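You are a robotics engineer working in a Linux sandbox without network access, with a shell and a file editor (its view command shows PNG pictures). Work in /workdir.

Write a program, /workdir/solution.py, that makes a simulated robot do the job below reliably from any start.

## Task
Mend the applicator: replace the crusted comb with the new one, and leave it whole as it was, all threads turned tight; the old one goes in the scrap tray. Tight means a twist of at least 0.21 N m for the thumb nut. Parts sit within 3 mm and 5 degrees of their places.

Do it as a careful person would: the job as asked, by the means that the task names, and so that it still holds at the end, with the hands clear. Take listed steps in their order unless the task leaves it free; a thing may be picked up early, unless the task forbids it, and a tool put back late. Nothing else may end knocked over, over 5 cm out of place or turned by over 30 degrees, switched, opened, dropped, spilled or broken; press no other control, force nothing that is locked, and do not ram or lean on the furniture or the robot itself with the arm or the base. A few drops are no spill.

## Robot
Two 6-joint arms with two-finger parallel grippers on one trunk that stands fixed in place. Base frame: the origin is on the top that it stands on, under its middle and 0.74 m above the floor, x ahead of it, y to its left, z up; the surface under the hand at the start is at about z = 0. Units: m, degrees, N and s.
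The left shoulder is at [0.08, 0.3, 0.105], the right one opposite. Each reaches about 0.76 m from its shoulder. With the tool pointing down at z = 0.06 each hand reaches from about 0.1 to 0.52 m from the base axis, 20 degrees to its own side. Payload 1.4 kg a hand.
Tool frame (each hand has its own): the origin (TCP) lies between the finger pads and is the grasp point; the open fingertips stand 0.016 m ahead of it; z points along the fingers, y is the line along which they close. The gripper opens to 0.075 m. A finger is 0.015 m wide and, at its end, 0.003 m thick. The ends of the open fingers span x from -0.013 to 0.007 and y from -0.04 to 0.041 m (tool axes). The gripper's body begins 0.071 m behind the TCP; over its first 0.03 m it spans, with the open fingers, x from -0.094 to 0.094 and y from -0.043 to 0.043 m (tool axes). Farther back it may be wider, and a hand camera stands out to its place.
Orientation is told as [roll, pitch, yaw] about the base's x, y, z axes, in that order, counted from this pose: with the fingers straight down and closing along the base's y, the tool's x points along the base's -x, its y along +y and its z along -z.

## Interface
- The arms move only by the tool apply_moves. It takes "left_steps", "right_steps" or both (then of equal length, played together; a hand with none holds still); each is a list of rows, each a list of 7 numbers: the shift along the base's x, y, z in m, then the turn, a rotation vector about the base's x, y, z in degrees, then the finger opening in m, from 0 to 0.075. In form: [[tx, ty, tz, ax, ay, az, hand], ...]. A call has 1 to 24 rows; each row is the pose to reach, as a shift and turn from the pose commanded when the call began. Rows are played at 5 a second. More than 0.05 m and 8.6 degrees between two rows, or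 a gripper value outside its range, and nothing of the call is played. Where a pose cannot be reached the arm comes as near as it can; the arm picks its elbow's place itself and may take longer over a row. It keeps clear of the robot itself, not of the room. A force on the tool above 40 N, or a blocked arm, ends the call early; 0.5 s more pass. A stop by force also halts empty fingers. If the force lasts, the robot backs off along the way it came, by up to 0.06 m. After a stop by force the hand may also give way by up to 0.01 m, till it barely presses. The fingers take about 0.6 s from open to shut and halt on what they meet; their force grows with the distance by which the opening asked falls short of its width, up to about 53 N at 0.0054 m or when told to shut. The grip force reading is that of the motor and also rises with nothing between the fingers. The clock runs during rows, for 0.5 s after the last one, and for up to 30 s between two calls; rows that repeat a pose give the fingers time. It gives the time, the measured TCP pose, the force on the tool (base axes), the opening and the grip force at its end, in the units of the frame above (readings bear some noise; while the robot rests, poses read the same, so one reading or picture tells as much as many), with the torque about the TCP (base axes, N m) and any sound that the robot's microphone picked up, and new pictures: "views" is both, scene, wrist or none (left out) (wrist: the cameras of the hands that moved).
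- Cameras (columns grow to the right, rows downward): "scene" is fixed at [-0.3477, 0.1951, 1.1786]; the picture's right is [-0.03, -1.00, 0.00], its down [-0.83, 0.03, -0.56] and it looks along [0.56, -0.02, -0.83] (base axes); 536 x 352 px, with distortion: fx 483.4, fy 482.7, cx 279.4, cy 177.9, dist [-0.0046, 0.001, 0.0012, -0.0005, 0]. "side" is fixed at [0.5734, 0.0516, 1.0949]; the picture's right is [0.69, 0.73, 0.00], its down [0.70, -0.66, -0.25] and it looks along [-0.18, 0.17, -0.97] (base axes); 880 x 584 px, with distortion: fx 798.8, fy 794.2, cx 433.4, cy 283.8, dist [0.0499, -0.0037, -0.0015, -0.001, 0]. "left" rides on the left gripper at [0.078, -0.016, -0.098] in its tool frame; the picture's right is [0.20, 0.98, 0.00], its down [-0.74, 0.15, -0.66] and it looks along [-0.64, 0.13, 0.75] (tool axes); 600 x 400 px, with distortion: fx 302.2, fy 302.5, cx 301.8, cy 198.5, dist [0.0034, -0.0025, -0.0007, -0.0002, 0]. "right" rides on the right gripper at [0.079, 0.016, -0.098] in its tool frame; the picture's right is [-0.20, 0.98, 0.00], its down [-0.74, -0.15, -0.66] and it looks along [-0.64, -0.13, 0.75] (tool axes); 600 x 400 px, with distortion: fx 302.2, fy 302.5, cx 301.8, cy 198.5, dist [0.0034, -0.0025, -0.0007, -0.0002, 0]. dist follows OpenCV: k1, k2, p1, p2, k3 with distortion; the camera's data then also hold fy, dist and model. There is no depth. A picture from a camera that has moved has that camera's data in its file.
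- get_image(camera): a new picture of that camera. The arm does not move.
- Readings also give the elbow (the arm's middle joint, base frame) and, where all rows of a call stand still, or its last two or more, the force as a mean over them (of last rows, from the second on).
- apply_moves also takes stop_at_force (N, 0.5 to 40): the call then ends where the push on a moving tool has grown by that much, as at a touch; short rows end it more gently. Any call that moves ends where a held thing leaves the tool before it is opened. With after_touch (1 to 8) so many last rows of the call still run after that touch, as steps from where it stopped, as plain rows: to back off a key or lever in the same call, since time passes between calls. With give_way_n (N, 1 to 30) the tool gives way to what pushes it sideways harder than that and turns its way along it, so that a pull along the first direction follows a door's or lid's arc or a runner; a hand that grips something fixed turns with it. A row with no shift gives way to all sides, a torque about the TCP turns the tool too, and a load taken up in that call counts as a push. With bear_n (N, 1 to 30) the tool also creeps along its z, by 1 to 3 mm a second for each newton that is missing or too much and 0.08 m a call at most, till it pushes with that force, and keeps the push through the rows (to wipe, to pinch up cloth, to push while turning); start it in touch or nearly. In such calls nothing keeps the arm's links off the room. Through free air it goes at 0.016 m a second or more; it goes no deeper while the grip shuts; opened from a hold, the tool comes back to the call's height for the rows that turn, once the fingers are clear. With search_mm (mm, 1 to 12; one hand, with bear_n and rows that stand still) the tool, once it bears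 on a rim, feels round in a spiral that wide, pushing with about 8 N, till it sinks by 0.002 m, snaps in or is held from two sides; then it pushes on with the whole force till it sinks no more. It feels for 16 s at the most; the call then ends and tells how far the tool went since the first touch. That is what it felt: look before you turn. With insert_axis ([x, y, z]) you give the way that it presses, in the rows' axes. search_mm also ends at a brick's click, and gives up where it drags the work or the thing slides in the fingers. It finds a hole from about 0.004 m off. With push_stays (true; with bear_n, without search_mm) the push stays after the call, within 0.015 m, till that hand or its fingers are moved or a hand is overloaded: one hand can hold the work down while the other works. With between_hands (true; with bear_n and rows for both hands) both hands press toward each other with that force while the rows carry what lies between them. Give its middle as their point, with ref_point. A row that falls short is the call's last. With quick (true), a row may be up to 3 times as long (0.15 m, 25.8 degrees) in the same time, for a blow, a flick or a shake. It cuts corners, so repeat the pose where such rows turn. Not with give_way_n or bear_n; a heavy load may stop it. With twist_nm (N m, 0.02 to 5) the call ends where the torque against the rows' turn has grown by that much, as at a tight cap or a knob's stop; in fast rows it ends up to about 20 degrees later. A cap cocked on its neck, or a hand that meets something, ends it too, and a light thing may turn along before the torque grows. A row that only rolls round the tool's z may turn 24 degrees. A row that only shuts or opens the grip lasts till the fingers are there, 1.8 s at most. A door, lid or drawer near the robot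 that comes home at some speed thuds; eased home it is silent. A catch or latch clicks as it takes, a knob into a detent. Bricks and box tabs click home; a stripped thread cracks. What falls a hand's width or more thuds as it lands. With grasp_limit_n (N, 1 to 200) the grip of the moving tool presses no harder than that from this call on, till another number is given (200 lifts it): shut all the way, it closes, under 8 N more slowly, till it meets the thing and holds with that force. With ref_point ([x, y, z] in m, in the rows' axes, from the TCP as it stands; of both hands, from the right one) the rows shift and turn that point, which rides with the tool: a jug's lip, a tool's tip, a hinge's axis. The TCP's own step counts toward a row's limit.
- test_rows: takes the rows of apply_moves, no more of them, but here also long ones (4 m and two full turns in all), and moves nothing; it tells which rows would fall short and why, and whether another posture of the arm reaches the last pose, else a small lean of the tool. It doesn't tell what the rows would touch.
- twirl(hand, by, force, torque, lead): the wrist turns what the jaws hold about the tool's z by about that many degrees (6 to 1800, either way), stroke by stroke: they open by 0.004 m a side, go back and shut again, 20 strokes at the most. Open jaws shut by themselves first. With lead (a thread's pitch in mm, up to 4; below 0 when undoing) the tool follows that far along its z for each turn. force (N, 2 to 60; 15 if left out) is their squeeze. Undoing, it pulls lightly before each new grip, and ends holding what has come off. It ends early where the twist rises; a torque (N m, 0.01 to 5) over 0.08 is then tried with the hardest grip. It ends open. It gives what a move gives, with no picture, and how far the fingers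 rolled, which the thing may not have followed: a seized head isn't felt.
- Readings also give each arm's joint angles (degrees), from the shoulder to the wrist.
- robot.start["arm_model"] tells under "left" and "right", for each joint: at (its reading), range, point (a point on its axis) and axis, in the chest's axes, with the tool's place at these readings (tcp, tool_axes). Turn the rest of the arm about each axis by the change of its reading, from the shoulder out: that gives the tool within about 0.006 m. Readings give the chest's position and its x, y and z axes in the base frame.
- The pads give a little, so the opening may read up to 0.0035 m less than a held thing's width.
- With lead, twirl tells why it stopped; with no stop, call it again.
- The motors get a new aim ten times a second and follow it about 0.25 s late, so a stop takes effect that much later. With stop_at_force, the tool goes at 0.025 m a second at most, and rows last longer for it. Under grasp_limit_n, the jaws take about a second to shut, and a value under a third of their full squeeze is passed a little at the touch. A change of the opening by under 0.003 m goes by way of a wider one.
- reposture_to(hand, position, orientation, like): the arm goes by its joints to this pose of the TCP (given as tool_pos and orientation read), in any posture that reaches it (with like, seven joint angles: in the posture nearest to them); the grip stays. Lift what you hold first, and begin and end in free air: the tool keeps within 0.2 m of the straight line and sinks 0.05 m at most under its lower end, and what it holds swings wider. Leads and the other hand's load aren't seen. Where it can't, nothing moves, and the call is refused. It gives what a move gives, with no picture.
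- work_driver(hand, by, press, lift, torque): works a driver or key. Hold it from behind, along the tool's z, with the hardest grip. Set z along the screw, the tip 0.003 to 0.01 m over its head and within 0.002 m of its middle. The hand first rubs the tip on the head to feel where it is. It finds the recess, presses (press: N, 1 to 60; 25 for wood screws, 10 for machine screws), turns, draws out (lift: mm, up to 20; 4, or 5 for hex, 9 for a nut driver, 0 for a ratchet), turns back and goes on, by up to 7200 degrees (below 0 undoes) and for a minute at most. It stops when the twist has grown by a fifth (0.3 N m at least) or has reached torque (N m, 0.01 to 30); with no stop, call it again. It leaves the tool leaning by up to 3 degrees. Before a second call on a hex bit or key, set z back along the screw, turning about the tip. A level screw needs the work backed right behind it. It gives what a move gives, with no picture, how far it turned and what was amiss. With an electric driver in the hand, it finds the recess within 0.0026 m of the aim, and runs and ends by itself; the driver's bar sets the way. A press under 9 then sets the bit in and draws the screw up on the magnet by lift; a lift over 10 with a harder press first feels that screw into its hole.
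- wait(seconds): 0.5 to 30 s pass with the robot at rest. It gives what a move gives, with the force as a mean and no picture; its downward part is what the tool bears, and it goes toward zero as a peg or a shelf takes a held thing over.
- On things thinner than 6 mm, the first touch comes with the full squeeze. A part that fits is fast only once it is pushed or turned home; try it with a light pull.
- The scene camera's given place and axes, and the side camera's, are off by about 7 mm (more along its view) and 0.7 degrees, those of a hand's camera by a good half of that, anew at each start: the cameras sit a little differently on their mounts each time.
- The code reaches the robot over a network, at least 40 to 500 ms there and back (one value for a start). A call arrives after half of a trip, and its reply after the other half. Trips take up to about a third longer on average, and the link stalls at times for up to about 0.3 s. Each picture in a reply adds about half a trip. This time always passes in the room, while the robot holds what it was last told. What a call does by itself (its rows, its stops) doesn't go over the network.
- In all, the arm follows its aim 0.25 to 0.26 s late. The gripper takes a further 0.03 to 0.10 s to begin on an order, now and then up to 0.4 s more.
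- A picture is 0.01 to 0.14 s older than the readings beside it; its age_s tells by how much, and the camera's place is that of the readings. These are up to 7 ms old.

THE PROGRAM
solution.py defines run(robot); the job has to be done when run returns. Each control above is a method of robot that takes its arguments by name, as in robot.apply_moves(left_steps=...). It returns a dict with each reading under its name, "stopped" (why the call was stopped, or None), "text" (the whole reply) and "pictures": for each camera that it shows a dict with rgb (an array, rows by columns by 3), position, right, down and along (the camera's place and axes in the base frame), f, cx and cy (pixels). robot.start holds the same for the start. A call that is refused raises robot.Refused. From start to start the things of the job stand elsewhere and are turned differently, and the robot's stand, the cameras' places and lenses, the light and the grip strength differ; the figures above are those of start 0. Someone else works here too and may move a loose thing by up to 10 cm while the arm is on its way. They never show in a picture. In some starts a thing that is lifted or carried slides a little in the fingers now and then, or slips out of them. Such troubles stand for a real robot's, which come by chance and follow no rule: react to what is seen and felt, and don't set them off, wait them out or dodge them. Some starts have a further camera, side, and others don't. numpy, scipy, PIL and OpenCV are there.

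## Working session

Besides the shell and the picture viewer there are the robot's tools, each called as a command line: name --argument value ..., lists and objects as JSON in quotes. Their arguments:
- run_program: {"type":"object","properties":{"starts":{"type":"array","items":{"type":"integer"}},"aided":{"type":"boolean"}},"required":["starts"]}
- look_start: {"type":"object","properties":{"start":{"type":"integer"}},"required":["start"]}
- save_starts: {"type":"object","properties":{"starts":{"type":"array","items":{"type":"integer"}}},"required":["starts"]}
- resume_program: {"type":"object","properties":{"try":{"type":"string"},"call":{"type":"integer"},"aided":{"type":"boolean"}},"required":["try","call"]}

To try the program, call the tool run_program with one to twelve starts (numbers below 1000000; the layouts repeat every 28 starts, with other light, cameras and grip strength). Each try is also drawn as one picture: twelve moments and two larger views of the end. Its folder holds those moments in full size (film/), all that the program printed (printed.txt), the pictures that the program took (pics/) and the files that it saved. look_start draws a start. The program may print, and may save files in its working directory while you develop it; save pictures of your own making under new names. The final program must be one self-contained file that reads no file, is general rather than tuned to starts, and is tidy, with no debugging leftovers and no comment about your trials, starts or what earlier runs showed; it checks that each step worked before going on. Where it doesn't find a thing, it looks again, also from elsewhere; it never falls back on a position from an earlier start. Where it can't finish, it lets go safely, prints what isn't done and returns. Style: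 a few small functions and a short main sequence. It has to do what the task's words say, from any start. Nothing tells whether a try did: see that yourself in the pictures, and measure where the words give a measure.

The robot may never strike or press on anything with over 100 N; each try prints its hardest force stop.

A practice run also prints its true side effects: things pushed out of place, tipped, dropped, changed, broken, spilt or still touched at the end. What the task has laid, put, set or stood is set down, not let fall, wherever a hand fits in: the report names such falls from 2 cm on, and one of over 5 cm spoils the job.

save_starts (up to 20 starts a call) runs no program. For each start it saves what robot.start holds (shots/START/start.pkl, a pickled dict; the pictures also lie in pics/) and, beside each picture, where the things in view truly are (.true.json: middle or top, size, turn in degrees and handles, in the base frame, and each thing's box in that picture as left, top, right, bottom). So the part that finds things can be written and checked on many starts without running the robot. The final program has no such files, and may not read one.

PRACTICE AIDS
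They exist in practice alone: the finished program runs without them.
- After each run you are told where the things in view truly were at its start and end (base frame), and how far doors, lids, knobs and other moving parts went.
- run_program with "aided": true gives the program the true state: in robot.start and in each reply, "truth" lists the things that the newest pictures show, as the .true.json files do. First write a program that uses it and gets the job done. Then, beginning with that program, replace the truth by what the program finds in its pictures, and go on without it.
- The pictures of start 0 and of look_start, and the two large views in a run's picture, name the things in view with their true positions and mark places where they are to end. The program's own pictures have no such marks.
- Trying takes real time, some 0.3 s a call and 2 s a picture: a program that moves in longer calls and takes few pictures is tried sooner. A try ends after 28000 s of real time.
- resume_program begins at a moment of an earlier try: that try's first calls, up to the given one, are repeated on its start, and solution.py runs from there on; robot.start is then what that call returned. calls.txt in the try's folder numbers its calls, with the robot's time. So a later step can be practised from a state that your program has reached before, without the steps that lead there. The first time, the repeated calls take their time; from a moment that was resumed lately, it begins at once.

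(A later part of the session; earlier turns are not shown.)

```bash
cd /workdir; cat src/a_core.py
```

```text
"""Mend the applicator: nuts and bar off, crusted comb into the tray, new comb, bar and nuts on.

Things are spotted by their colour, then placed exactly by fitting their edges in a hand camera's
picture. The same fit learns how far the arm and its camera lie from what the readings say.
Lengths are in mm and angles in degrees; poses are 4x4 matrices.
"""
from contextlib import suppress
from functools import partial
from itertools import accumulate, chain, product, repeat
from operator import itemgetter

import cv2
import numpy as np
from numpy.linalg import inv, norm
from scipy.spatial.distance import cdist
from scipy.spatial.transform import Rotation

RANDOM = np.random.default_rng(0)


class Failed(Exception):
    """A step did not work."""


# ---------------------------------------------------------------- poses

def pose(shift=(0, 0, 0), turn=(0, 0, 0)):
    """Poses from shifts and rotation vectors."""
    shift, turn = np.broadcast_arrays(np.asarray(shift, float), np.radians(turn))
    T = np.zeros(shift.shape[:-1] + (4, 4))
    T[..., :3, :3] = Rotation.from_rotvec(turn.reshape(-1, 3).copy()).as_matrix().reshape(*turn.shape, 3)
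    T[..., :3, 3], T[..., 3, 3] = shift, 1
    return T


def flat(x=0, y=0, z=0, yaw=0):
    """Level poses."""
    x, y, z, yaw = np.broadcast_arrays(x, y, z, yaw)
    return pose(np.stack([x, y, z], -1), yaw[..., None] * [0, 0, 1])


def rolled(angles):
    return pose(turn=np.multiply.outer(angles, (1, 0, 0)))


def pitched(angles):
    return pose(turn=np.multiply.outer(angles, (0, 1, 0)))


def yaw_of(T):
    return np.degrees(np.arctan2(T[..., 1, 0], T[..., 0, 0]))


def tilt_of(T):
    return np.degrees(np.arccos(T[..., 2, 2].clip(-1, 1)))


def gap(a, b):
    """The shift and the turn that take pose b to pose a."""
    shift, R = (a - b)[..., :3, 3], a[..., :3, :3] @ b[..., :3, :3].swapaxes(-1, -2)
    turn = Rotation.from_matrix(R.reshape(-1, 3, 3)).as_rotvec().reshape(shift.shape)
    return np.concatenate([shift, np.degrees(turn)], -1)


def nudged(T, by):
    """Poses shifted, and turned about their own origin: the reverse of gap."""
    return pose(T[..., :3, 3] + by[..., :3], by[..., 3:]) @ pose(-T[..., :3, 3]) @ T


def moved(T, points):
    return points @ T[..., :3, :3].swapaxes(-1, -2) + T[..., None, :3, 3]


def grid(*axes):
    return np.array(list(product(*axes)), float)


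DOWN = pitched(180)
HALF_TURNS = pose(turn=[(0, 0, 0), (0, 0, 180), (0, 180, 0), (180, 0, 0)])
ATTITUDES = np.concatenate([flat(yaw=np.arange(count) * 360 / count) @ pitched(30 * i)
                            for i, count in enumerate((1, 6, 10, 12, 10, 6, 1))])


# ---------------------------------------------------------------- shapes

OWN = None


def line(a, b, spacing=4):
    """Samples of an edge: rows of point and direction."""
    along = np.subtract(b, a)
    count = max(1, round(norm(along) / spacing))
    return np.c_[a + np.outer((np.arange(count) + .5) / count, along), np.tile(along / norm(along), (count, 1))]


def ring(x, y, z, radius):
    a = np.linspace(0, 2 * np.pi, int(12 + 2.5 * radius), endpoint=False)
    return np.c_[x + radius * np.cos(a), y + radius * np.sin(a), z + 0 * a, -np.sin(a), np.cos(a), 0 * a]


def patch(x, y0, y1, z):
    return grid(np.linspace(-x, x, 9), np.linspace(y0, y1, 4), [z])


def border(x, y0, y1, z):
    return np.r_[grid(np.linspace(-x, x, 9), (y0, y1), [z]), grid((-x, x), np.linspace(y0, y1, 7)[1:-1], [z])]


class Shape:
    """Boxes (two corners), upright rods (x, y, foot, top, radius), further edges, and colour marks.

    A mark is a colour (OWN: that of the thing), how much it counts for or against, and the points that show it.
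    The echo is a shift after which many of the edges match again.
    """

    def __init__(self, boxes=(), rods=(), edges=(), marks=(), creased=True, echo=0):
        self.boxes, self.rods, self.marks, self.echo = np.reshape(boxes, (-1, 2, 3)).astype(float), rods, marks, echo
        self.edges = np.vstack([np.zeros((0, 6)), *edges, *(self.box_edges() if creased else ())])
        self.blocks = np.reshape([*self.boxes, *([(x - r, y - r, a), (x + r, y + r, b)] for x, y, a, b, r in rods)],
                                 (-1, 2, 3))
        self.points = self.outline((0, 0, 999))[:, :3]
        self.middle = (self.points.min(0) + self.points.max(0)) / 2

    def box_edges(self):
        """Those edges of the boxes that are creases of the whole shape."""
        for box, axis, i, j in product(self.boxes, range(3), range(2), range(2)):
            samples = line(*(box[np.roll([k, i, j], axis), range(3)] for k in range(2)))
            around = (samples[:, None, :3] + np.roll(grid([.01], (-.1, .1), (-.1, .1)), axis, 1))[:, :, None]
            filled = ((around > self.boxes[:, 0]) & (around < self.boxes[:, 1])).all(-1).any(-1)
            yield samples[filled.sum(1) % 2 == 1]

    def outline(self, eye):
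        edges = [self.edges]
        for x, y, foot, top, r in self.rods:
            edges += [ring(x, y, foot, r), ring(x, y, top, r)]
            way = complex(eye[0] - x, eye[1] - y)
            for sign in (-1, 1):
                side = complex(x, y) + r * np.exp(1j * (np.angle(way) + sign * np.arccos(r / max(r, abs(way)))))
                edges.append(line((side.real, side.imag, foot), (side.real, side.imag, top), 2))
        return np.vstack(edges)

    def hides(self, points, eye, margin=-.15):
        ray, hidden = eye - points + 1e-9, np.zeros(points.shape[:-1], bool)
        for low, high in self.boxes:
            a, b = (low - margin - points) / ray, (high + margin - points) / ray
            hidden |= np.minimum(a, b).max(-1).clip(0) < np.maximum(a, b).min(-1).clip(None, 1)
        for x, y, foot, top, r in self.rods:
            ends = [(z - points[..., 2]) / ray[..., 2] for z in (foot - margin, top + margin)]
            enter, leave = np.sort(ends, 0).clip(0, 1)
            start, way = points[..., :2] - (x, y), ray[..., :2]
            nearest = np.clip(-(start * way).sum(-1) / (way * way).sum(-1), enter, leave)
            hidden |= (enter < leave) & (norm(start + nearest[..., None] * way, axis=-1) < r + margin)
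        return hidden

    def grounded(self, poses):
        """These poses, raised or lowered till the shape just touches the table."""
        return flat(z=-moved(poses, self.points)[..., 2].min(-1)) @ poses

    def distance(self, points):
        outside = abs(points[..., None, :] - self.blocks.mean(1)) - np.ptp(self.blocks, axis=1) / 2
        return (norm(outside.clip(0), axis=-1) + outside.max(-1).clip(None, 0)).min(-1)


# Every origin is at the foot, midway between the holes; x runs along the part, y toward the comb's rib.
STUDS, STUD_TOP, PITCH, TOOTH = (-70, 70), 84, 1.25, 20
COMB_SEAT, BAR_SEAT, NUT_SEAT, THREAD_END = 55, 60, 72, 79
BODY = Shape(
    boxes=[((-135, -30, 0), (135, 44.3, 7.6)), ((-109.6, -22, 7.6), (109.6, 35.7, 54.8))],
    rods=[(x, 0, COMB_SEAT, STUD_TOP - .8, 3.75) for x in STUDS],
    edges=[*(ring(x, y, 11.7, 4.8) for x in (-123, 123) for y in (-17.5, 31.6)),
           *(ring(x, 0, STUD_TOP, 3) for x in STUDS)],
    marks=[('brass', .5, np.r_[ring(-70, 0, 88, 9), ring(70, 0, 88, 9)][::4, :3]),
           ('brass', .1, grid((-4, 4), (48, 58), [32])), ('dark', .2, patch(45, -6, 6, 72)),
           ('table', -.8, patch(118, -26, 32, 30)), ('table', .3, border(160, -70, 70, 25)),
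           ('brass', -.6, grid((-100, -40, -20, 20, 40, 100), (-12, 12), [88]))])
FITTING = Shape(rods=[(0, 0, 45, 65, 10)])
WALL = Shape(boxes=[((-1000, 450, 0), (1000, 1000, 700))])  # behind the bench that the body is bolted to
COMB = Shape(
    boxes=[((-105, -34.8, 0), (105, 33.7, 4.8)), ((-103, 24, 0), (103, 33.7, 22)),
           *(((x - 5, -46, 0), (x + 5, -34, 4.8)) for x in range(-100, 101, TOOTH))],
    edges=[ring(x, 0, 4.8, 5) for x in STUDS], echo=(TOOTH, 0, 0),
    marks=[(OWN, .8, patch(100, -32, 30, 7)), (OWN, -.8, border(114, -52, 44, 10)),
           ('table', .2, border(120, -60, 55, 8))])
BAR = Shape(
    boxes=[((-104.7, -12.85, 0), (104.7, 12.85, 11.85))], edges=[ring(x, 0, 11.85, 5) for x in STUDS],
    marks=[(OWN, .7, patch(100, -9, 9, 8)), (OWN, -.6, border(114, -24, 24, 6)),
           ('table', .3, border(118, -28, 28, 6))])
NUT = Shape(
    rods=[(0, 0, 6.9, 17.8, 14.35), (0, 0, 0, 6.9, 8)], edges=[ring(0, 0, z, 4.4) for z in (0, 17.8)], echo=(0, 0, 5),
    marks=[(OWN, .8, ring(0, 0, 14, 10)[::2, :3]), (OWN, -.8, ring(0, 0, 12, 22)[::4, :3]),
           ('table', .2, ring(0, 0, 10, 27)[::5, :3])])
TRAY_FLOOR = 4
TRAY = Shape(
    boxes=[((-135, -70, 0), (135, 70, TRAY_FLOOR)), *(((-135, y, 0), (135, y + 3, 30)) for y in (-70, 67)),
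           *(((x, -70, 0), (x + 3, 70, 30)) for x in (-135, 132))],
    edges=[line(*(np.array(ends) * (sign, sign, 1))) for sign in (-1, 1) for z in (1, 30)
           for ends in ([(-120, 70, z), (120, 70, z)], [(135, -55, z), (135, 55, z)])], creased=False,
    marks=[(OWN, .9, patch(126, -62, 62, 17)), (OWN, -.8, border(146, -82, 82, 17)),
           ('table', -.8, patch(126, -62, 62, 17)), ('table', .1, border(160, -95, 95, 15))])
BOARD = pose((0, -96, 2), (62, 0, 0))
DRAWINGS = np.vstack([line(*ends, 14)[:, :3] for ends in (
    ((-38, 228, 0), (30, 212, 0)), ((-38, 217, 0), (30, 201, 0)), ((-42, 86, 0), (26, 68, 0)),
    ((95, 75, 0), (165, 75, 0)), ((95, 53, 0), (165, 53, 0)))])
LEAFLET = Shape(
    boxes=[((-210, z * .53 - 96, z), (210, 96 - z * .2, z + 27)) for z in range(0, 265, 27)],
    marks=[('orange', .4, moved(BOARD, DRAWINGS)), (OWN, .2, moved(BOARD, patch(170, 40, 260, 0))),
           (OWN, .4, moved(BOARD, border(202, 8, 289, 0))), (OWN, -.3, moved(BOARD, border(220, -10, 307, 0))),
           ('table', -.8, moved(BOARD, patch(202, 8, 289, 0))), ('table', .2, moved(BOARD, patch(200, -25, -8, 0)))])

# The outlines of the left hand's shut fingers as its camera sees them, in tool axes; the right hand mirrors them.
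FINGERS = (np.array([[-10.04, -24.54, -61.67], [5.73, -24.86, -61.41], [5.77, -24.79, -53.61], [5.64, -7.29, -11.48],
                     [5.34, -2.39, 16.81], [2.98, -.1, 18.62], [-11.94, .36, 9.53], [-55.28, -2.36, -39.51]]),
           np.array([[-46.23, 2.16, -29.42], [-7.05, .11, 14.83], [4.61, .43, 16.3], [5.97, 2.64, 15.68],
                     [6.12, 7.32, -11.58], [5.68, 23.18, -48.25], [4.21, 24.9, -67.68]]))


# ---------------------------------------------------------------- pictures

# Bounds on log(red / green), log(blue / green) and log(green / the table's green).
COLOURS = {'table': ((-9, -.19), (-.25, .25), (-9, 9)), 'orange': ((.3, 9), (-9, -.24), (-.7, 9)),
           'red': ((.3, 9), (-.25, .3), (-9, 9)), 'brass': ((-.22, .33), (-9, -.18), (-9, 9)),
           'white': ((-.17, .15), (-.2, .15), (.15, 9)), 'dark': ((-.19, .15), (-.15, .2), (-9, -.05)),
           'grey': ((-.17, .35), (-.35, .12), (-.25, .5))}


class View:
    """An undistorted picture with its camera's pose, its colours and its gradients."""

    def __init__(self, picture):
        self.pose = pose(1000 * np.array(picture['position']))
        self.pose[:3, :3] = np.transpose([picture['right'], picture['down'], picture['along']])
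        self.focal = np.array([picture['f'], picture.get('fy', picture['f'])])
        self.centre = np.array([picture['cx'], picture['cy']])
        lens = np.vstack([np.c_[np.diag(self.focal), self.centre], [0, 0, 1]])
        rgb = cv2.undistort(np.float32(picture['rgb']), lens, np.array(picture.get('dist', [0] * 5), float))
        smooth = cv2.GaussianBlur(16 * np.sqrt(rgb + 10), (0, 0), .8)
        self.gradients = [cv2.Sobel(smooth, cv2.CV_32F, *order) / 8 for order in ((1, 0), (0, 1))]
        red, green, blue = cv2.split(2 * np.log(smooth))
        tones = red - green, blue - green, green - np.median(green[red - green <= max(-.2, (red - green).min())])
        self.colours = {name: np.prod([(np.minimum(tone - low, high - tone) / .1 + .5).clip(0, 1)
                                       for tone, (low, high) in zip(tones, bounds)], 0)
                        for name, bounds in COLOURS.items()}
        self.open = np.pad(np.ones(np.subtract(red.shape, 6), np.uint8), 3)

    def pixels(self, points):
        return points[..., :2] / points[..., 2:].clip(1) * self.focal + self.centre

    def index(self, pixels):
        return tuple((pixels[..., i] + .5).clip(0, size - 1).astype(int) for i, size in zip((1, 0), self.open.shape))

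    def far_points(self, step):
        """A grid of points far out along the lines of sight."""
        across = (np.indices(self.open.shape[::-1]).T[::step, ::step] + step / 2 - self.centre) / self.focal
        return moved(self.pose, 2000 * np.insert(across, 2, 1, -1))

    def colour_at(self, colour, points, unseen=0):
        at = self.index(self.pixels(moved(inv(self.pose), points)))
        return np.where(self.open[at], self.colours[colour][at], unseen)

    def share_of(self, colour, points):
        """The share of this colour among those of the points that are in the picture."""
        return np.nanmean([1, *self.colour_at(colour, points, np.nan)])

    def likeness(self, thing, poses):
        """How well the colours agree with the thing lying at each of these poses: about 1 at best."""
        return sum(weight * self.colour_at(colour or thing.colour, moved(poses, points), .35).mean(-1)
                   for colour, weight, points in thing.shape.marks)

    def edge_strength(self, pixels, normals):
        """How sharply the colour changes across these normals (one for each row of pixels)."""
        gx, gy = (cv2.remap(g, np.float32(pixels), None, cv2.INTER_LINEAR) for g in self.gradients)
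        nx, ny = np.float32(normals).T[..., None, None]
        across, along = norm(gx * nx + gy * ny, axis=-1), norm(gx * ny - gy * nx, axis=-1)
        return (across - along).clip(0) * self.open[self.index(pixels)]

    def nearest_edges(self, pixels, normals, reach):
        """How far along each normal the likeliest edge lies, and how clear it is."""
        steps = np.arange(-reach, reach + .01, .25)
        strength = self.edge_strength(pixels[:, None] + steps[:, None] * normals[:, None], normals)
        strength = cv2.GaussianBlur(strength, (9, 1), 1.5)
        peaks = strength[:, 1:-1] * (strength[:, 1:-1] >= strength[:, :-2]) * (strength[:, 1:-1] > strength[:, 2:])
        best = (peaks / (peaks + 4) * np.exp(-1.4 * (steps[1:-1] / reach) ** 2)).argmax(1)
        peak = peaks[range(len(best)), best]
        return steps[1:-1][best], peak ** 2 / (peak ** 2 + 9)


# ---------------------------------------------------------------- what is known

class Belief:
    """Corrections to all poses, six numbers for each, with their joint covariance."""

    def __init__(self):
        self.mean, self.cov = np.zeros(0), np.zeros((0, 0))

    def add(self, doubt):
        self.mean, self.cov = np.pad(self.mean, (0, 6)), np.pad(self.cov, (0, 6))
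        slot = slice(len(self.mean) - 6, len(self.mean))
        self.loosen(slot, doubt)
        return slot

    def loosen(self, slot, doubt):
        self.cov[slot, slot] += np.diag(np.square(doubt) + np.full(6, 1e-6))

    def forget(self, slot, doubt):
        self.mean[slot] = self.cov[slot] = self.cov[:, slot] = 0
        self.loosen(slot, doubt)

    def state(self):
        return self.mean.copy(), self.cov.copy()

    def restore(self, state):
        self.mean, self.cov = map(np.copy, state)


class Thing:
    """A shape at an uncertain pose, on the table (no parent), on another thing, or in a hand."""

    def __init__(self, belief, name, shape=None, colour=None, seat=None):
        self.belief, self.name, self.shape, self.colour = belief, name, shape, colour
        self.slot, self.seat = belief.add(0), seat
        self.parent = self.rest = self.doubt = self.grip = None

    def put(self, parent, rest, doubt):
        self.parent, self.rest, self.doubt = parent, rest, doubt
        self.belief.forget(self.slot, doubt)
        return self

    def local(self, state=None):
        own = (self.belief.mean if state is None else state)[..., self.slot]
        return self.rest @ pose(own[..., :3], own[..., 3:])

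    def pose(self, state=None):
        return self.parent.pose(state) @ self.local(state) if self.parent else self.local(state)

    def points(self):
        return moved(self.pose(), self.shape.points)

    def middle(self):
        return moved(self.pose(), self.shape.middle[None])[0]

    def hides(self, points, eye, margin=-.15):
        to_own = inv(self.pose())
        return self.shape.hides(moved(to_own, points), moved(to_own, eye[None])[0], margin)


class EdgeFit:
    """Fits the edges of some things to a hand camera's picture, within what the belief allows."""
    NOISE = 2.

    def __init__(self, view, camera, things, blockers):
        self.view, self.camera, self.things, self.blockers = view, camera, things, blockers
        self.belief = camera.belief
        self.prior = inv(self.belief.cov)

    def visible(self, state):
        camera, edges = self.camera.pose(state), []
        blockers = [(other.shape, inv(other.pose(state)) @ camera) for other in self.blockers]
        for thing in self.things:
            T = inv(camera) @ thing.pose(state)
            outline = thing.shape.outline(inv(T)[:3, 3])
            points = moved(T, outline[:, :3])
            shown = (points[:, 2] > 20) & (self.view.open[self.view.index(self.view.pixels(points))] > 0)
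            for shape, eye in blockers:
                shown &= ~shape.hides(moved(eye, points), eye[:3, 3])
            edges.append(outline[shown])
        return edges

    def project(self, edges, states, along=0.):
        to_camera = inv(self.camera.pose(states))
        return np.concatenate([self.view.pixels(moved(to_camera @ thing.pose(states), e[:, :3] + along * e[:, 3:]))
                               for thing, e in zip(self.things, edges)], -2)

    def normals(self, edges, state):
        tangents = self.project(edges, state, .1) - self.project(edges, state)
        return tangents[:, ::-1] * [-1, 1] / (norm(tangents, axis=1, keepdims=True) + 1e-12)

    def guesses(self, count=8):
        """The believed state, and the best of many drawn around it."""
        mean, root = self.belief.mean, np.linalg.cholesky(self.belief.cov)
        edges = self.visible(mean)
        edges = [e[::1 + sum(map(len, edges)) // 250] for e in edges]
        if sum(map(len, edges)) < 12:
            return [mean]
        normals = self.normals(edges, mean)

        def scores(draws):
            strength = self.view.edge_strength(self.project(edges, mean + draws @ root.T).swapaxes(0, 1), normals)
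            return (strength / (strength + 4)).mean(0)
        draws = RANDOM.normal(0, RANDOM.uniform(.1, 1.8, (5000, 1)), (5000, len(mean)))
        spread = self.project(edges, mean + draws[:50] @ root.T).std(0).mean()
        if spread < 2:
            return [mean]
        draws = draws[:int(60 * spread ** 2)]
        draws = draws[np.argsort(-scores(draws))[:3 * count]]
        for pixels in (4, 2):
            near = draws[:, None] + RANDOM.normal(0, min(.5, pixels / spread), (len(draws), 40, len(mean)))
            near[:, 0] = draws
            score = scores(near.reshape(-1, len(mean))).reshape(len(draws), -1)
            draws = near[range(len(draws)), score.argmax(1)]
        return [mean, *(mean + draws[np.argsort(-score.max(1))[:min(count, int(spread / 2))]] @ root.T)]

    def refine(self, state):
        """An iterated Kalman update from this guess: its merit, the share of edges met, mean and covariance."""
        for reach in (7, 5, 3, 2, 2):
            edges = self.visible(state)
            if sum(map(len, edges)) < 12:
                return -np.inf, 0, None, None
            normals = self.normals(edges, state)
            pixels = self.project(edges, state + 1e-3 * np.eye(len(state) + 1, len(state), -1))
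            slopes = ((pixels[1:] - pixels[0]) * normals).sum(-1).T / 1e-3
            offsets, clearness = self.view.nearest_edges(pixels[0], normals, reach)
            misses = offsets
            for _ in range(4):
                weights = clearness / (1 + (4 * misses / reach) ** 2) / self.NOISE ** 2
                information = self.prior + slopes.T * weights @ slopes
                pull = slopes.T @ (weights * offsets) + self.prior @ (self.belief.mean - state)
                step = np.linalg.solve(information, pull)
                misses = offsets - slopes @ step
            state = state + step
        met, change = clearness * np.exp(-misses ** 2), state - self.belief.mean
        as_seen = self.view.pose @ inv(self.camera.pose(state))
        likeness = sum(self.view.likeness(thing, as_seen @ thing.pose(state)) for thing in self.things if thing.colour)
        return (met - .3).sum() + 30 * likeness - change @ self.prior @ change / 2, met.mean(), state, inv(information)

    def best(self):
        """The best of all guesses, refined, and of its echoes."""
        best = max(map(self.refine, self.guesses()), key=itemgetter(0))
        for thing in self.things:
            echo = np.zeros(len(self.prior))
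            echo[thing.slot][:3] = thing.shape.echo
            if best[1] and 0 < echo @ self.prior @ echo < 60:
                best = max(best, self.refine(best[2] + echo), self.refine(best[2] - echo), key=itemgetter(0))
        return best

    def share(self):
        return self.refine(self.belief.mean)[1]

    def apply(self):
        """Takes the best fit into the belief if it meets enough of the edges. Gives its merit, or else 0."""
        merit, share, mean, cov = self.best()
        if share < .42:
            return 0
        self.belief.restore((mean, (cov + cov.T) / 2))
        return max(merit, .1)
```

```bash
cd /workdir; cat src/c_job.py
```

```text
# ---------------------------------------------------------------- the bench

# How unsure a pose is, along and about the thing's own axes.
SPOTTED, LAID, SEATED = [9, 9, .2, .2, .2, 6], [4, 4, .2, .2, .2, 3], [.8, .8, .1, .1, .05, .5]
THREADED, IN_HAND = [.3, .3, 2, .3, .3, 0], np.array([3, 1, 3, 1.5, 3, 1])
TUMBLED, ASKEW = [6, 6, 6, 10, 8, 6], [2, 2, 2, 3, 3, 2]

# The turns that leave a part the same, and those that only its edges tell apart.
TWINS = {COMB: HALF_TURNS[:1], BAR: pose(BAR.middle) @ HALF_TURNS @ pose(-BAR.middle), NUT: flat(yaw=range(0, 360, 15))}
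TUMBLES = {COMB: np.concatenate(rolled([0, -30, 30])[:, None] @ HALF_TURNS),
           BAR: rolled([0, 45, 90, -45]), NUT: ATTITUDES}


class Grip:
    """The tool poses that pinch a part at some spots, along their y, and a cost for each.

    The open fingers leave some play. With a dip they line up that much higher, then sink till they touch.
    """
    PINCH = 8  # how far ahead of the tool's origin the fingers pinch

    def __init__(self, spots, width, play, shifts=(0,), leans=(0,), shorts=(0,), dip=0):
        shift, lean, short, yaw = grid(shifts, leans, shorts, (0, 180)).T
        tools = flat(yaw=yaw) @ flat(-shift) @ pitched(lean) @ flat(z=self.PINCH + short) @ DOWN
        self.tools = np.concatenate([spot @ tools for spot in spots])
        self.costs = np.tile(abs(shift - 5) / 2 + 7 * short, len(spots))
        self.width, self.play, self.dip = width, play, dip


# For mounting (upright, with a hole in view); for carrying; and for a tumbled part: by a tooth, an edge or the faces.
RIB, BAR_TOP, NUT_HEAD = flat(0, 29, 16), flat(z=12), flat(z=12.5)
TEETH = flat([0, -TOOTH, TOOTH], -43.5, -1) @ rolled(90) @ flat(yaw=90)
GRIPS = {COMB: (Grip([RIB], 10, 14, [20]), Grip([RIB], 10, 14, range(-60, 61, 20), range(-32, 33, 8)),
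                Grip(TEETH, 10, 7, [0], range(-80, 81, 10), [5], dip=7)),
         BAR: (Grip([BAR_TOP], 26, 9, [20]), Grip([BAR_TOP], 26, 9, range(-60, 61, 20), range(-32, 33, 8)),
               Grip(flat(0, [8, -8], 6) @ rolled([-90, 90]), 12, 9, range(-60, 61, 20), range(-32, 33, 16))),
         NUT: (Grip([NUT_HEAD], 29.5, 9), Grip([NUT_HEAD], 29.5, 9, [0], range(-180, 180, 10), (0, 4, 7)),
               Grip([pose(NUT.middle) @ rolled(90)], 18, 9, [0], (-90, 90), (0, 4, 7)))}


class Bench:
    """The things and the arms: finding, looking, and getting about without touching anything."""

    def __init__(self, robot):
        self.robot, self.belief = robot, Belief()
        thing = partial(Thing, self.belief)
        self.arms = [Arm(robot, side, self.belief) for side in ('left', 'right')]
        self.worker = self.busy = self.arms[0]
        self.body, self.fitting = thing('applicator', BODY), thing('fitting', FITTING, 'brass')
        self.old = thing('crusted comb', COMB, 'grey', flat(z=COMB_SEAT))
        self.new = thing('new comb', COMB, 'orange', flat(z=COMB_SEAT))
        self.bar = thing('clamp bar', BAR, 'dark', flat(z=BAR_SEAT))
        self.nuts = [thing(name, NUT, 'brass', flat(x, 0, THREAD_END))
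                     for name, x in zip(('first nut', 'second nut'), STUDS)]
        for nut in self.nuts:
            nut.grip = GRIPS[NUT][0]
        self.tray = thing('scrap tray', TRAY, 'red')
        self.leaflet, self.wall = thing('leaflet', LEAFLET, 'white'), thing('wall', WALL)
        feet = [[(x - a, y - b, 0), (x + a, y + b, top)] for x, y, _ in (arm.pivots[0] for arm in self.arms)
                for a, b, top in ((38, 102, 8), (42, 42, 150))]
        stand = thing('robot', Shape(feet, [(0, 0, 0, 45, 48), (-10, 0, 45, 900, 36)])).put(None, pose(), 0)
        self.scenery = [self.leaflet, self.wall, stand]
        self.things = [self.body, self.fitting, self.old, self.new, self.bar, *self.nuts, self.tray, *self.scenery]
        self.earlier_camera, self.lost_at, self.mishaps = thing('camera'), np.zeros(3), 0
        self.frames = {arm: arm.view(robot.start['pictures'][arm.side]) for arm in self.arms}
        self.fixed = [name for name in robot.start['pictures'] if name not in ('left', 'right')]
        self.views = [View(robot.start['pictures'][name]) for name in self.fixed]

    def standing(self, *but):
        return [t for t in self.things if t.rest is not None and t.parent not in self.arms and t not in but]

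    def assembly(self):
        return [t for t in self.standing() if self.body in (t, t.parent)]

    def group(self, thing):
        return self.assembly() if thing in self.assembly() else [thing]

    def distance(self, points, *but):
        return np.min([t.shape.distance(moved(inv(t.pose()), points)) for t in self.standing(*but)], 0)

    # ------------------------------------------------------------ getting about

    def clearance(self, arm, centres, radii, *but):
        """The room around each of the arm's spheres. The other arm makes way if it is out."""
        other = self.arms[self.arms[0] is arm]
        others, their_radii = other.spheres(other.parked if other is self.busy else other.q, WIDE)
        between = (cdist(centres.reshape(-1, 3), others) - their_radii).min(-1).reshape(centres.shape[:-1])
        berth = np.select([radii < 2, radii < LIMB], [90, 50], -np.inf)
        shoulder = norm(centres[..., :2] - arm.pivots[0, :2], axis=-1) - berth
        return np.min([self.distance(centres, *but), between - 28, shoulder, centres[..., 2]], 0) - radii

    def effort(self, arm, goals, opening, *but):
        """How awkward these tool poses are; infinite where the arm cannot take them. Mishaps narrow the margin."""
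        lean, efforts = 180 - tilt_of(goals), np.full(goals.shape[:-2], np.inf)
        steep = lean < np.where(goals[..., 2, 3] < 60, 47, 66)
        if steep.any():
            q = arm.solve(goals[steep])
            centres, radii = arm.spheres(q, opening)
            rooms = self.clearance(arm, centres, radii + 12 * (radii == LIMB), *but)
            room = (rooms * np.where(radii < 8, 8, 1)).min(-1)
            cramp = (1 - np.minimum(q - arm.low, arm.high - q) / [9, 9, 15, 3, 9, 15]).clip(0).sum(-1)
            miss = norm(gap(goals[steep], arm.pose(q=q)) / [.5, .5, .5, 3.5, 3.5, 1], axis=-1)
            effort = (30 - room).clip(0) ** 2 / 11 + 8 * cramp + 90 * miss + lean[steep] + abs(q - arm.q).max(-1) / 15
            efforts[steep] = np.where((room > max(3 - 3 * self.mishaps, -6)) & (miss < 1), effort, np.inf)
        return efforts + 60 * (arm is not self.worker)

    def travel(self, arm, goal, opening=WIDE):
        """Goes to these joint angles by a way that keeps clear of everything. A loaded hand stays shut."""
        if arm is not self.busy:
            self.travel(self.busy, self.busy.parked)
        self.busy, opening = arm, 0 if arm.held else opening
        shares, best = np.linspace(0, 1, 25)[:, None], np.zeros((1, 3, 6))
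        straight, bends = arm.q + shares * (goal - arm.q), np.sin(np.pi * shares ** [.5, 1, 2])
        for spread, enough in zip((0, 14, 8, 5, 3, 40, 25, 14, 8, 5), [25] * 4 + [14] * 6):
            tries = np.r_[best, best + RANDOM.normal(0, spread, (30 * (spread > 0), 3, 6)) * [.4, 1, 1, .5, .1, .4]]
            paths = (straight + bends @ tries).clip(np.minimum(arm.low, arm.q), np.maximum(arm.high, arm.q))
            centres, radii = arm.spheres(paths, max(arm.width, opening), arm.held)
            room = self.clearance(arm, centres, radii).min(-1)
            length = norm(np.diff(centres, axis=1), axis=-1).max(-1)
            pick = (length * (1 + ((30 - room[:, 1:]).clip(0) / 8) ** 3)).sum(1).argmin()
            best, room = tries[[pick]], room[pick]
            if room.min() > min(enough, room[0] - 1, room[-1] - 1) and (spread < 5 or not arm.held):
                break
        if room.min() < min(3, room[0] - 3, room[-1] - 3):
            raise Failed('there is no clear way for the arm')
        arm.follow(paths[pick], 20 if arm.held else 30, opening)

    # ------------------------------------------------------------ measuring

    def fit(self, view, camera, things):
        blockers = [t for t in self.things if t.rest is not None and t not in self.scenery]
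        return EdgeFit(view, camera, things, blockers)

    @staticmethod
    def holds(arm, thing):
        return -4 < arm.width - thing.grip.width < 2.5

    def look(self, arm, thing=None):
        """Measures what the hand holds, and the thing. Fails if either is not where it was."""
        view, held = arm.view(), arm.held
        if held and not self.holds(arm, held):
            raise Failed(f'the {held.name} is not in the hand')
        for doubt in (IN_HAND, 3 * IN_HAND) if held else ():
            if self.fit(view, arm.camera, [held.put(arm, held.local(), doubt)]).apply():
                break
        if thing:
            if thing.doubt is ASKEW:
                self.fit(view, arm.camera, self.assembly()).apply()
            for part in self.group(thing):
                if part.parent:
                    part.put(part.parent, part.rest, part.doubt)
                elif part is not self.body:
                    self.belief.loosen(part.slot, part.doubt)
            seen = self.fit(view, arm.camera, self.group(thing)).apply()
            view.pose = arm.camera.pose()
            if thing is not self.body and not (seen and self.shows(view, arm, thing)):
                raise Failed(f'the {thing.name} is not where it was')
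        return view

    def shows(self, view, arm, thing):
        """Whether the thing's own edges are where they should be, and its colour as well if it lies loose."""
        colour = 1 if thing.parent else view.share_of(thing.colour, moved(thing.pose(), thing.shape.marks[0][2]))
        return self.fit(view, arm.camera, [thing]).share() > max(.3, .9 - colour)

    def viewpoint(self, thing, away_from=None):
        """The arm and the joint angles that show most of the thing. A further view may come closer."""
        place, choices = thing.pose(), []
        back, height, yaw = grid((0, .15, .3), (75, 105, 135, 175) if away_from else (135, 175), range(0, 360, 20)).T
        for arm in self.arms:
            x, y = (place[:2, 3] + back[:, None] * (arm.pivots[0, :2] - place[:2, 3])).T
            q = arm.solve(flat(x, y, place[2, 3] + height, yaw + RANDOM.uniform(0, 20)) @ DOWN)
            cameras, frame = arm.pose(q=q) @ arm.camera.local(), self.frames[arm]
            points = moved(inv(cameras) @ place, thing.shape.marks[-1][2])
            merit = (frame.open[frame.index(frame.pixels(points))].mean(1) - points[..., 2].mean(1) / 600
                     - (25 - self.clearance(arm, *arm.spheres(q, WIDE)).min(-1)).clip(0) / 15)
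            merit -= .6 * (arm is not self.busy) + .5 * self.blind(cameras, thing) + (55 - q[:, 2]).clip(0) / 20
            if away_from:
                merit += norm((cameras - away_from.pose)[:, :3, 3], axis=1).clip(0, 130) / 300
            choices += zip(-merit, repeat(arm), q)
        for _, arm, q in sorted(choices, key=itemgetter(0))[:40]:
            if arm.may_take(q):
                return arm, q
        raise Failed(f'no hand can get a view of the {thing.name}')

    def inspect(self, *things):
        arm, q = self.viewpoint(things[0])
        self.travel(arm, q)
        for thing in things:
            self.look(arm, thing)

    # ------------------------------------------------------------ finding

    def hidden(self, points, eye, *but):
        return np.any([t.hides(points, eye) for t in self.standing(*but)], 0)

    def blind(self, cameras, thing):
        return self.hidden(cameras[..., :3, 3], thing.middle() + [0, 0, 5], *self.group(thing))

    def sift(self, view, thing):
        """Plays down the thing's colour wherever the picture shows the robot, the scenery, or a like thing."""
        eye, far = view.pose[:3, 3], view.far_points(4)
        weights, margin = np.ones(far.shape[:2]), norm(eye - self.body.middle()) / 60
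        for other in self.standing(thing):
            if other is self.body and thing in (self.bar, self.old):
                weights[other.hides(far, eye, margin)] = .55
            elif other.colour == thing.colour or other in self.scenery:
                weights[other.hides(far, eye, margin)] = 0
            else:
                weights[other.hides(far, eye)] = 1
        limbs = [(*centre[:2], centre[2] - r, centre[2] + r, r) for arm in self.arms
                 for centre, r in zip(*arm.spheres(arm.q, WIDE)) if norm(centre - eye) > 200]
        weights[Shape(rods=limbs).hides(far, eye, margin)] = 0
        view.colours[thing.colour] *= cv2.resize(weights, view.open.shape[::-1])

    def spot(self, thing, views, fallen=False):
        """The likeness and the pose of the thing's likeliest place, by its colours in all these pictures."""
        def possible(points):
            borne = np.minimum(points[..., 2], self.distance(points, thing, self.leaflet)) < 40
            near = np.any([norm(points - arm.pivots[0], axis=-1) < REACH for arm in self.arms], 0)
            return (self.distance(points, *self.group(thing), self.tray) > 2) & (borne & near | (not fallen))

        def scores(poses):
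            likeness = np.mean([view.likeness(thing, poses) for view in views], 0)
            marks = moved(poses, points)
            strayed = fallen * (norm(marks.mean(-2) - self.lost_at, axis=-1) - 150).clip(0, 450)
            likeness -= strayed / 1500 + (1 - abs(poses[..., 2, 2])) / 12
            return likeness * possible(marks.mean(-2)) * (marks[..., 2].min(-1) > -5)
        if fallen:
            self.sift(views[-1], thing)
        eye, (colour, _, points) = views[0].pose[:3, 3], thing.shape.marks[0]
        cells = np.mgrid[-50:900:4., -650:750:4., :70 * fallen + 1:33].reshape(3, -1).T + [0, 0, points[:, 2].mean()]
        cells = cells[views[0].colour_at(colour or thing.colour, cells) > .5]
        cells = cells[possible(cells) & ~self.hidden(cells, eye, *self.group(thing), self.tray)]
        if not len(cells):
            return 0, None
        tries = flat(yaw=RANDOM.uniform(0, 360, (6000, 1))) @ rolled([0, 45, 90] if fallen else [0])
        tries[..., :3, 3] = RANDOM.choice(cells, (6000, 1)) - moved(tries, RANDOM.choice(points, (6000, 1, 1)))[:, :, 0]
        tries[..., 2, 3] *= fallen
        tries = np.concatenate([some[np.argsort(-scores(some))[:40]] for some in tries.swapaxes(0, 1)])
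        for spread in (14, 14, 10, 10, 7, 7, 4, 4, 2)[::2 - fallen]:
            steps = RANDOM.normal(0, spread, (len(tries), 40, 6)) * [1, 1, fallen, fallen, .4 * fallen, .6]
            steps[:, :2] = [[0] * 6, [0] * 5 + [180]]
            near = tries[:, None] @ pose(steps[..., :3], steps[..., 3:])
            likeness = scores(near)
            tries = near[range(len(near)), likeness.argmax(1)]
        return likeness.max(), tries[likeness.max(1).argmax()]

    def sightings(self, thing, views, least, fallen=False):
        found = sorted((self.spot(thing, [view], fallen) for view in views), key=itemgetter(0), reverse=True)
        return [place for likeness, place in found if likeness > least]

    def surveys(self):
        """Fresh pictures, each time with the arm somewhere else."""
        for stand in ((40, 230, -40), (-25, 220, -25), (-55, 250, -55), (15, 220, 15), (0, 300, -90)):
            with suppress(Failed):
                self.travel(self.worker, self.worker.raised(*stand))
            pictures = (self.robot.get_image(camera=name)['pictures'][name] for name in self.fixed)
            yield [self.worker.view(), *map(View, pictures)]

    def make_out(self, thing, views, fallen):
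        """Fits the thing's edges to the views, for each way round that it may lie. False if none fits."""
        cameras = [self.earlier_camera.put(None, views[0].pose, [2, 2, 2, .7, .7, .7]), self.busy.camera][-len(views):]
        before, outcomes, middle = self.belief.state(), [], thing.shape.marks[0][2].mean(0)
        for guess in thing.rest @ pose(middle) @ (TUMBLES[thing.shape] if fallen else HALF_TURNS[:2]) @ pose(-middle):
            self.belief.restore(before)
            things = self.group(thing.put(None, guess, TUMBLED if fallen else SPOTTED))
            merits = [self.fit(view, camera, things).apply() for view, camera in zip(views, cameras)]
            sunk = max(4, -thing.points()[:, 2].min())
            outcomes.append((sum(merits) * all(merits) * np.exp(-sunk / 10), guess, self.belief.state()))
        merit, thing.rest, after = max(outcomes, key=itemgetter(0))
        self.belief.restore(after if merit else before)
        return merit > 0

    def recognise(self, thing, least, fallen):
        """Looks for the thing from above its supposed place; if it may have fallen, from two more sides."""
        views = []
        for _ in range(3 if fallen else 1):
            arm, q = self.viewpoint(thing, *views[-1:])
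            self.travel(arm, q)
            views = [*views[-1:], self.look(arm, self.body if fallen else None)]
            likeness, place = self.spot(thing, views, fallen)
            if likeness < least - .15:
                return False
            thing.put(None, place, SPOTTED)
        return likeness > least and self.make_out(thing, views, fallen)

    def find(self, thing, fallen=False):
        """Looks where the thing was, then also wherever it is spotted from afar; each round asks for less likeness."""
        former = [] if thing.rest is None else [thing.pose()]
        rounds = chain([[]], (self.sightings(thing, views, .3, fallen) for views in self.surveys()))
        for least, places in zip(np.linspace(.66 if fallen else .3, .3, 6), rounds):
            for place in places + former:
                with suppress(Failed):
                    if self.recognise(thing.put(None, place, SPOTTED), least, fallen):
                        return
        raise Failed(f'the {thing.name} was not found')

    def survey(self):
        """Spots the leaflet, which is only in the way, and finds the tray, the applicator and the new comb."""
        for views in self.surveys():
            self.views += views
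            for thing in (self.leaflet, self.body, self.tray, self.new):
                for place in self.sightings(thing, self.views, .5)[:1]:
                    thing.put(None, place, SPOTTED)
            if self.body.rest is not None and self.leaflet.rest is not None:
                break
        if self.body.rest is None:
            raise Failed('the applicator was not found')
        self.fitting.put(self.body, pose((0, 0, 30), (-90, 0, 0)), [.2, .5, .5, 0, 0, 0])
        for part in (self.old, self.bar):
            part.put(self.body, part.seat, SEATED)
        for nut, x in zip(self.nuts, STUDS):
            nut.put(self.body, flat(x, 0, NUT_SEAT), .2)
        self.find(self.tray)
        self.find(self.body)
        self.wall.put(None, self.body.pose(), 0)
        self.find(self.new)
```

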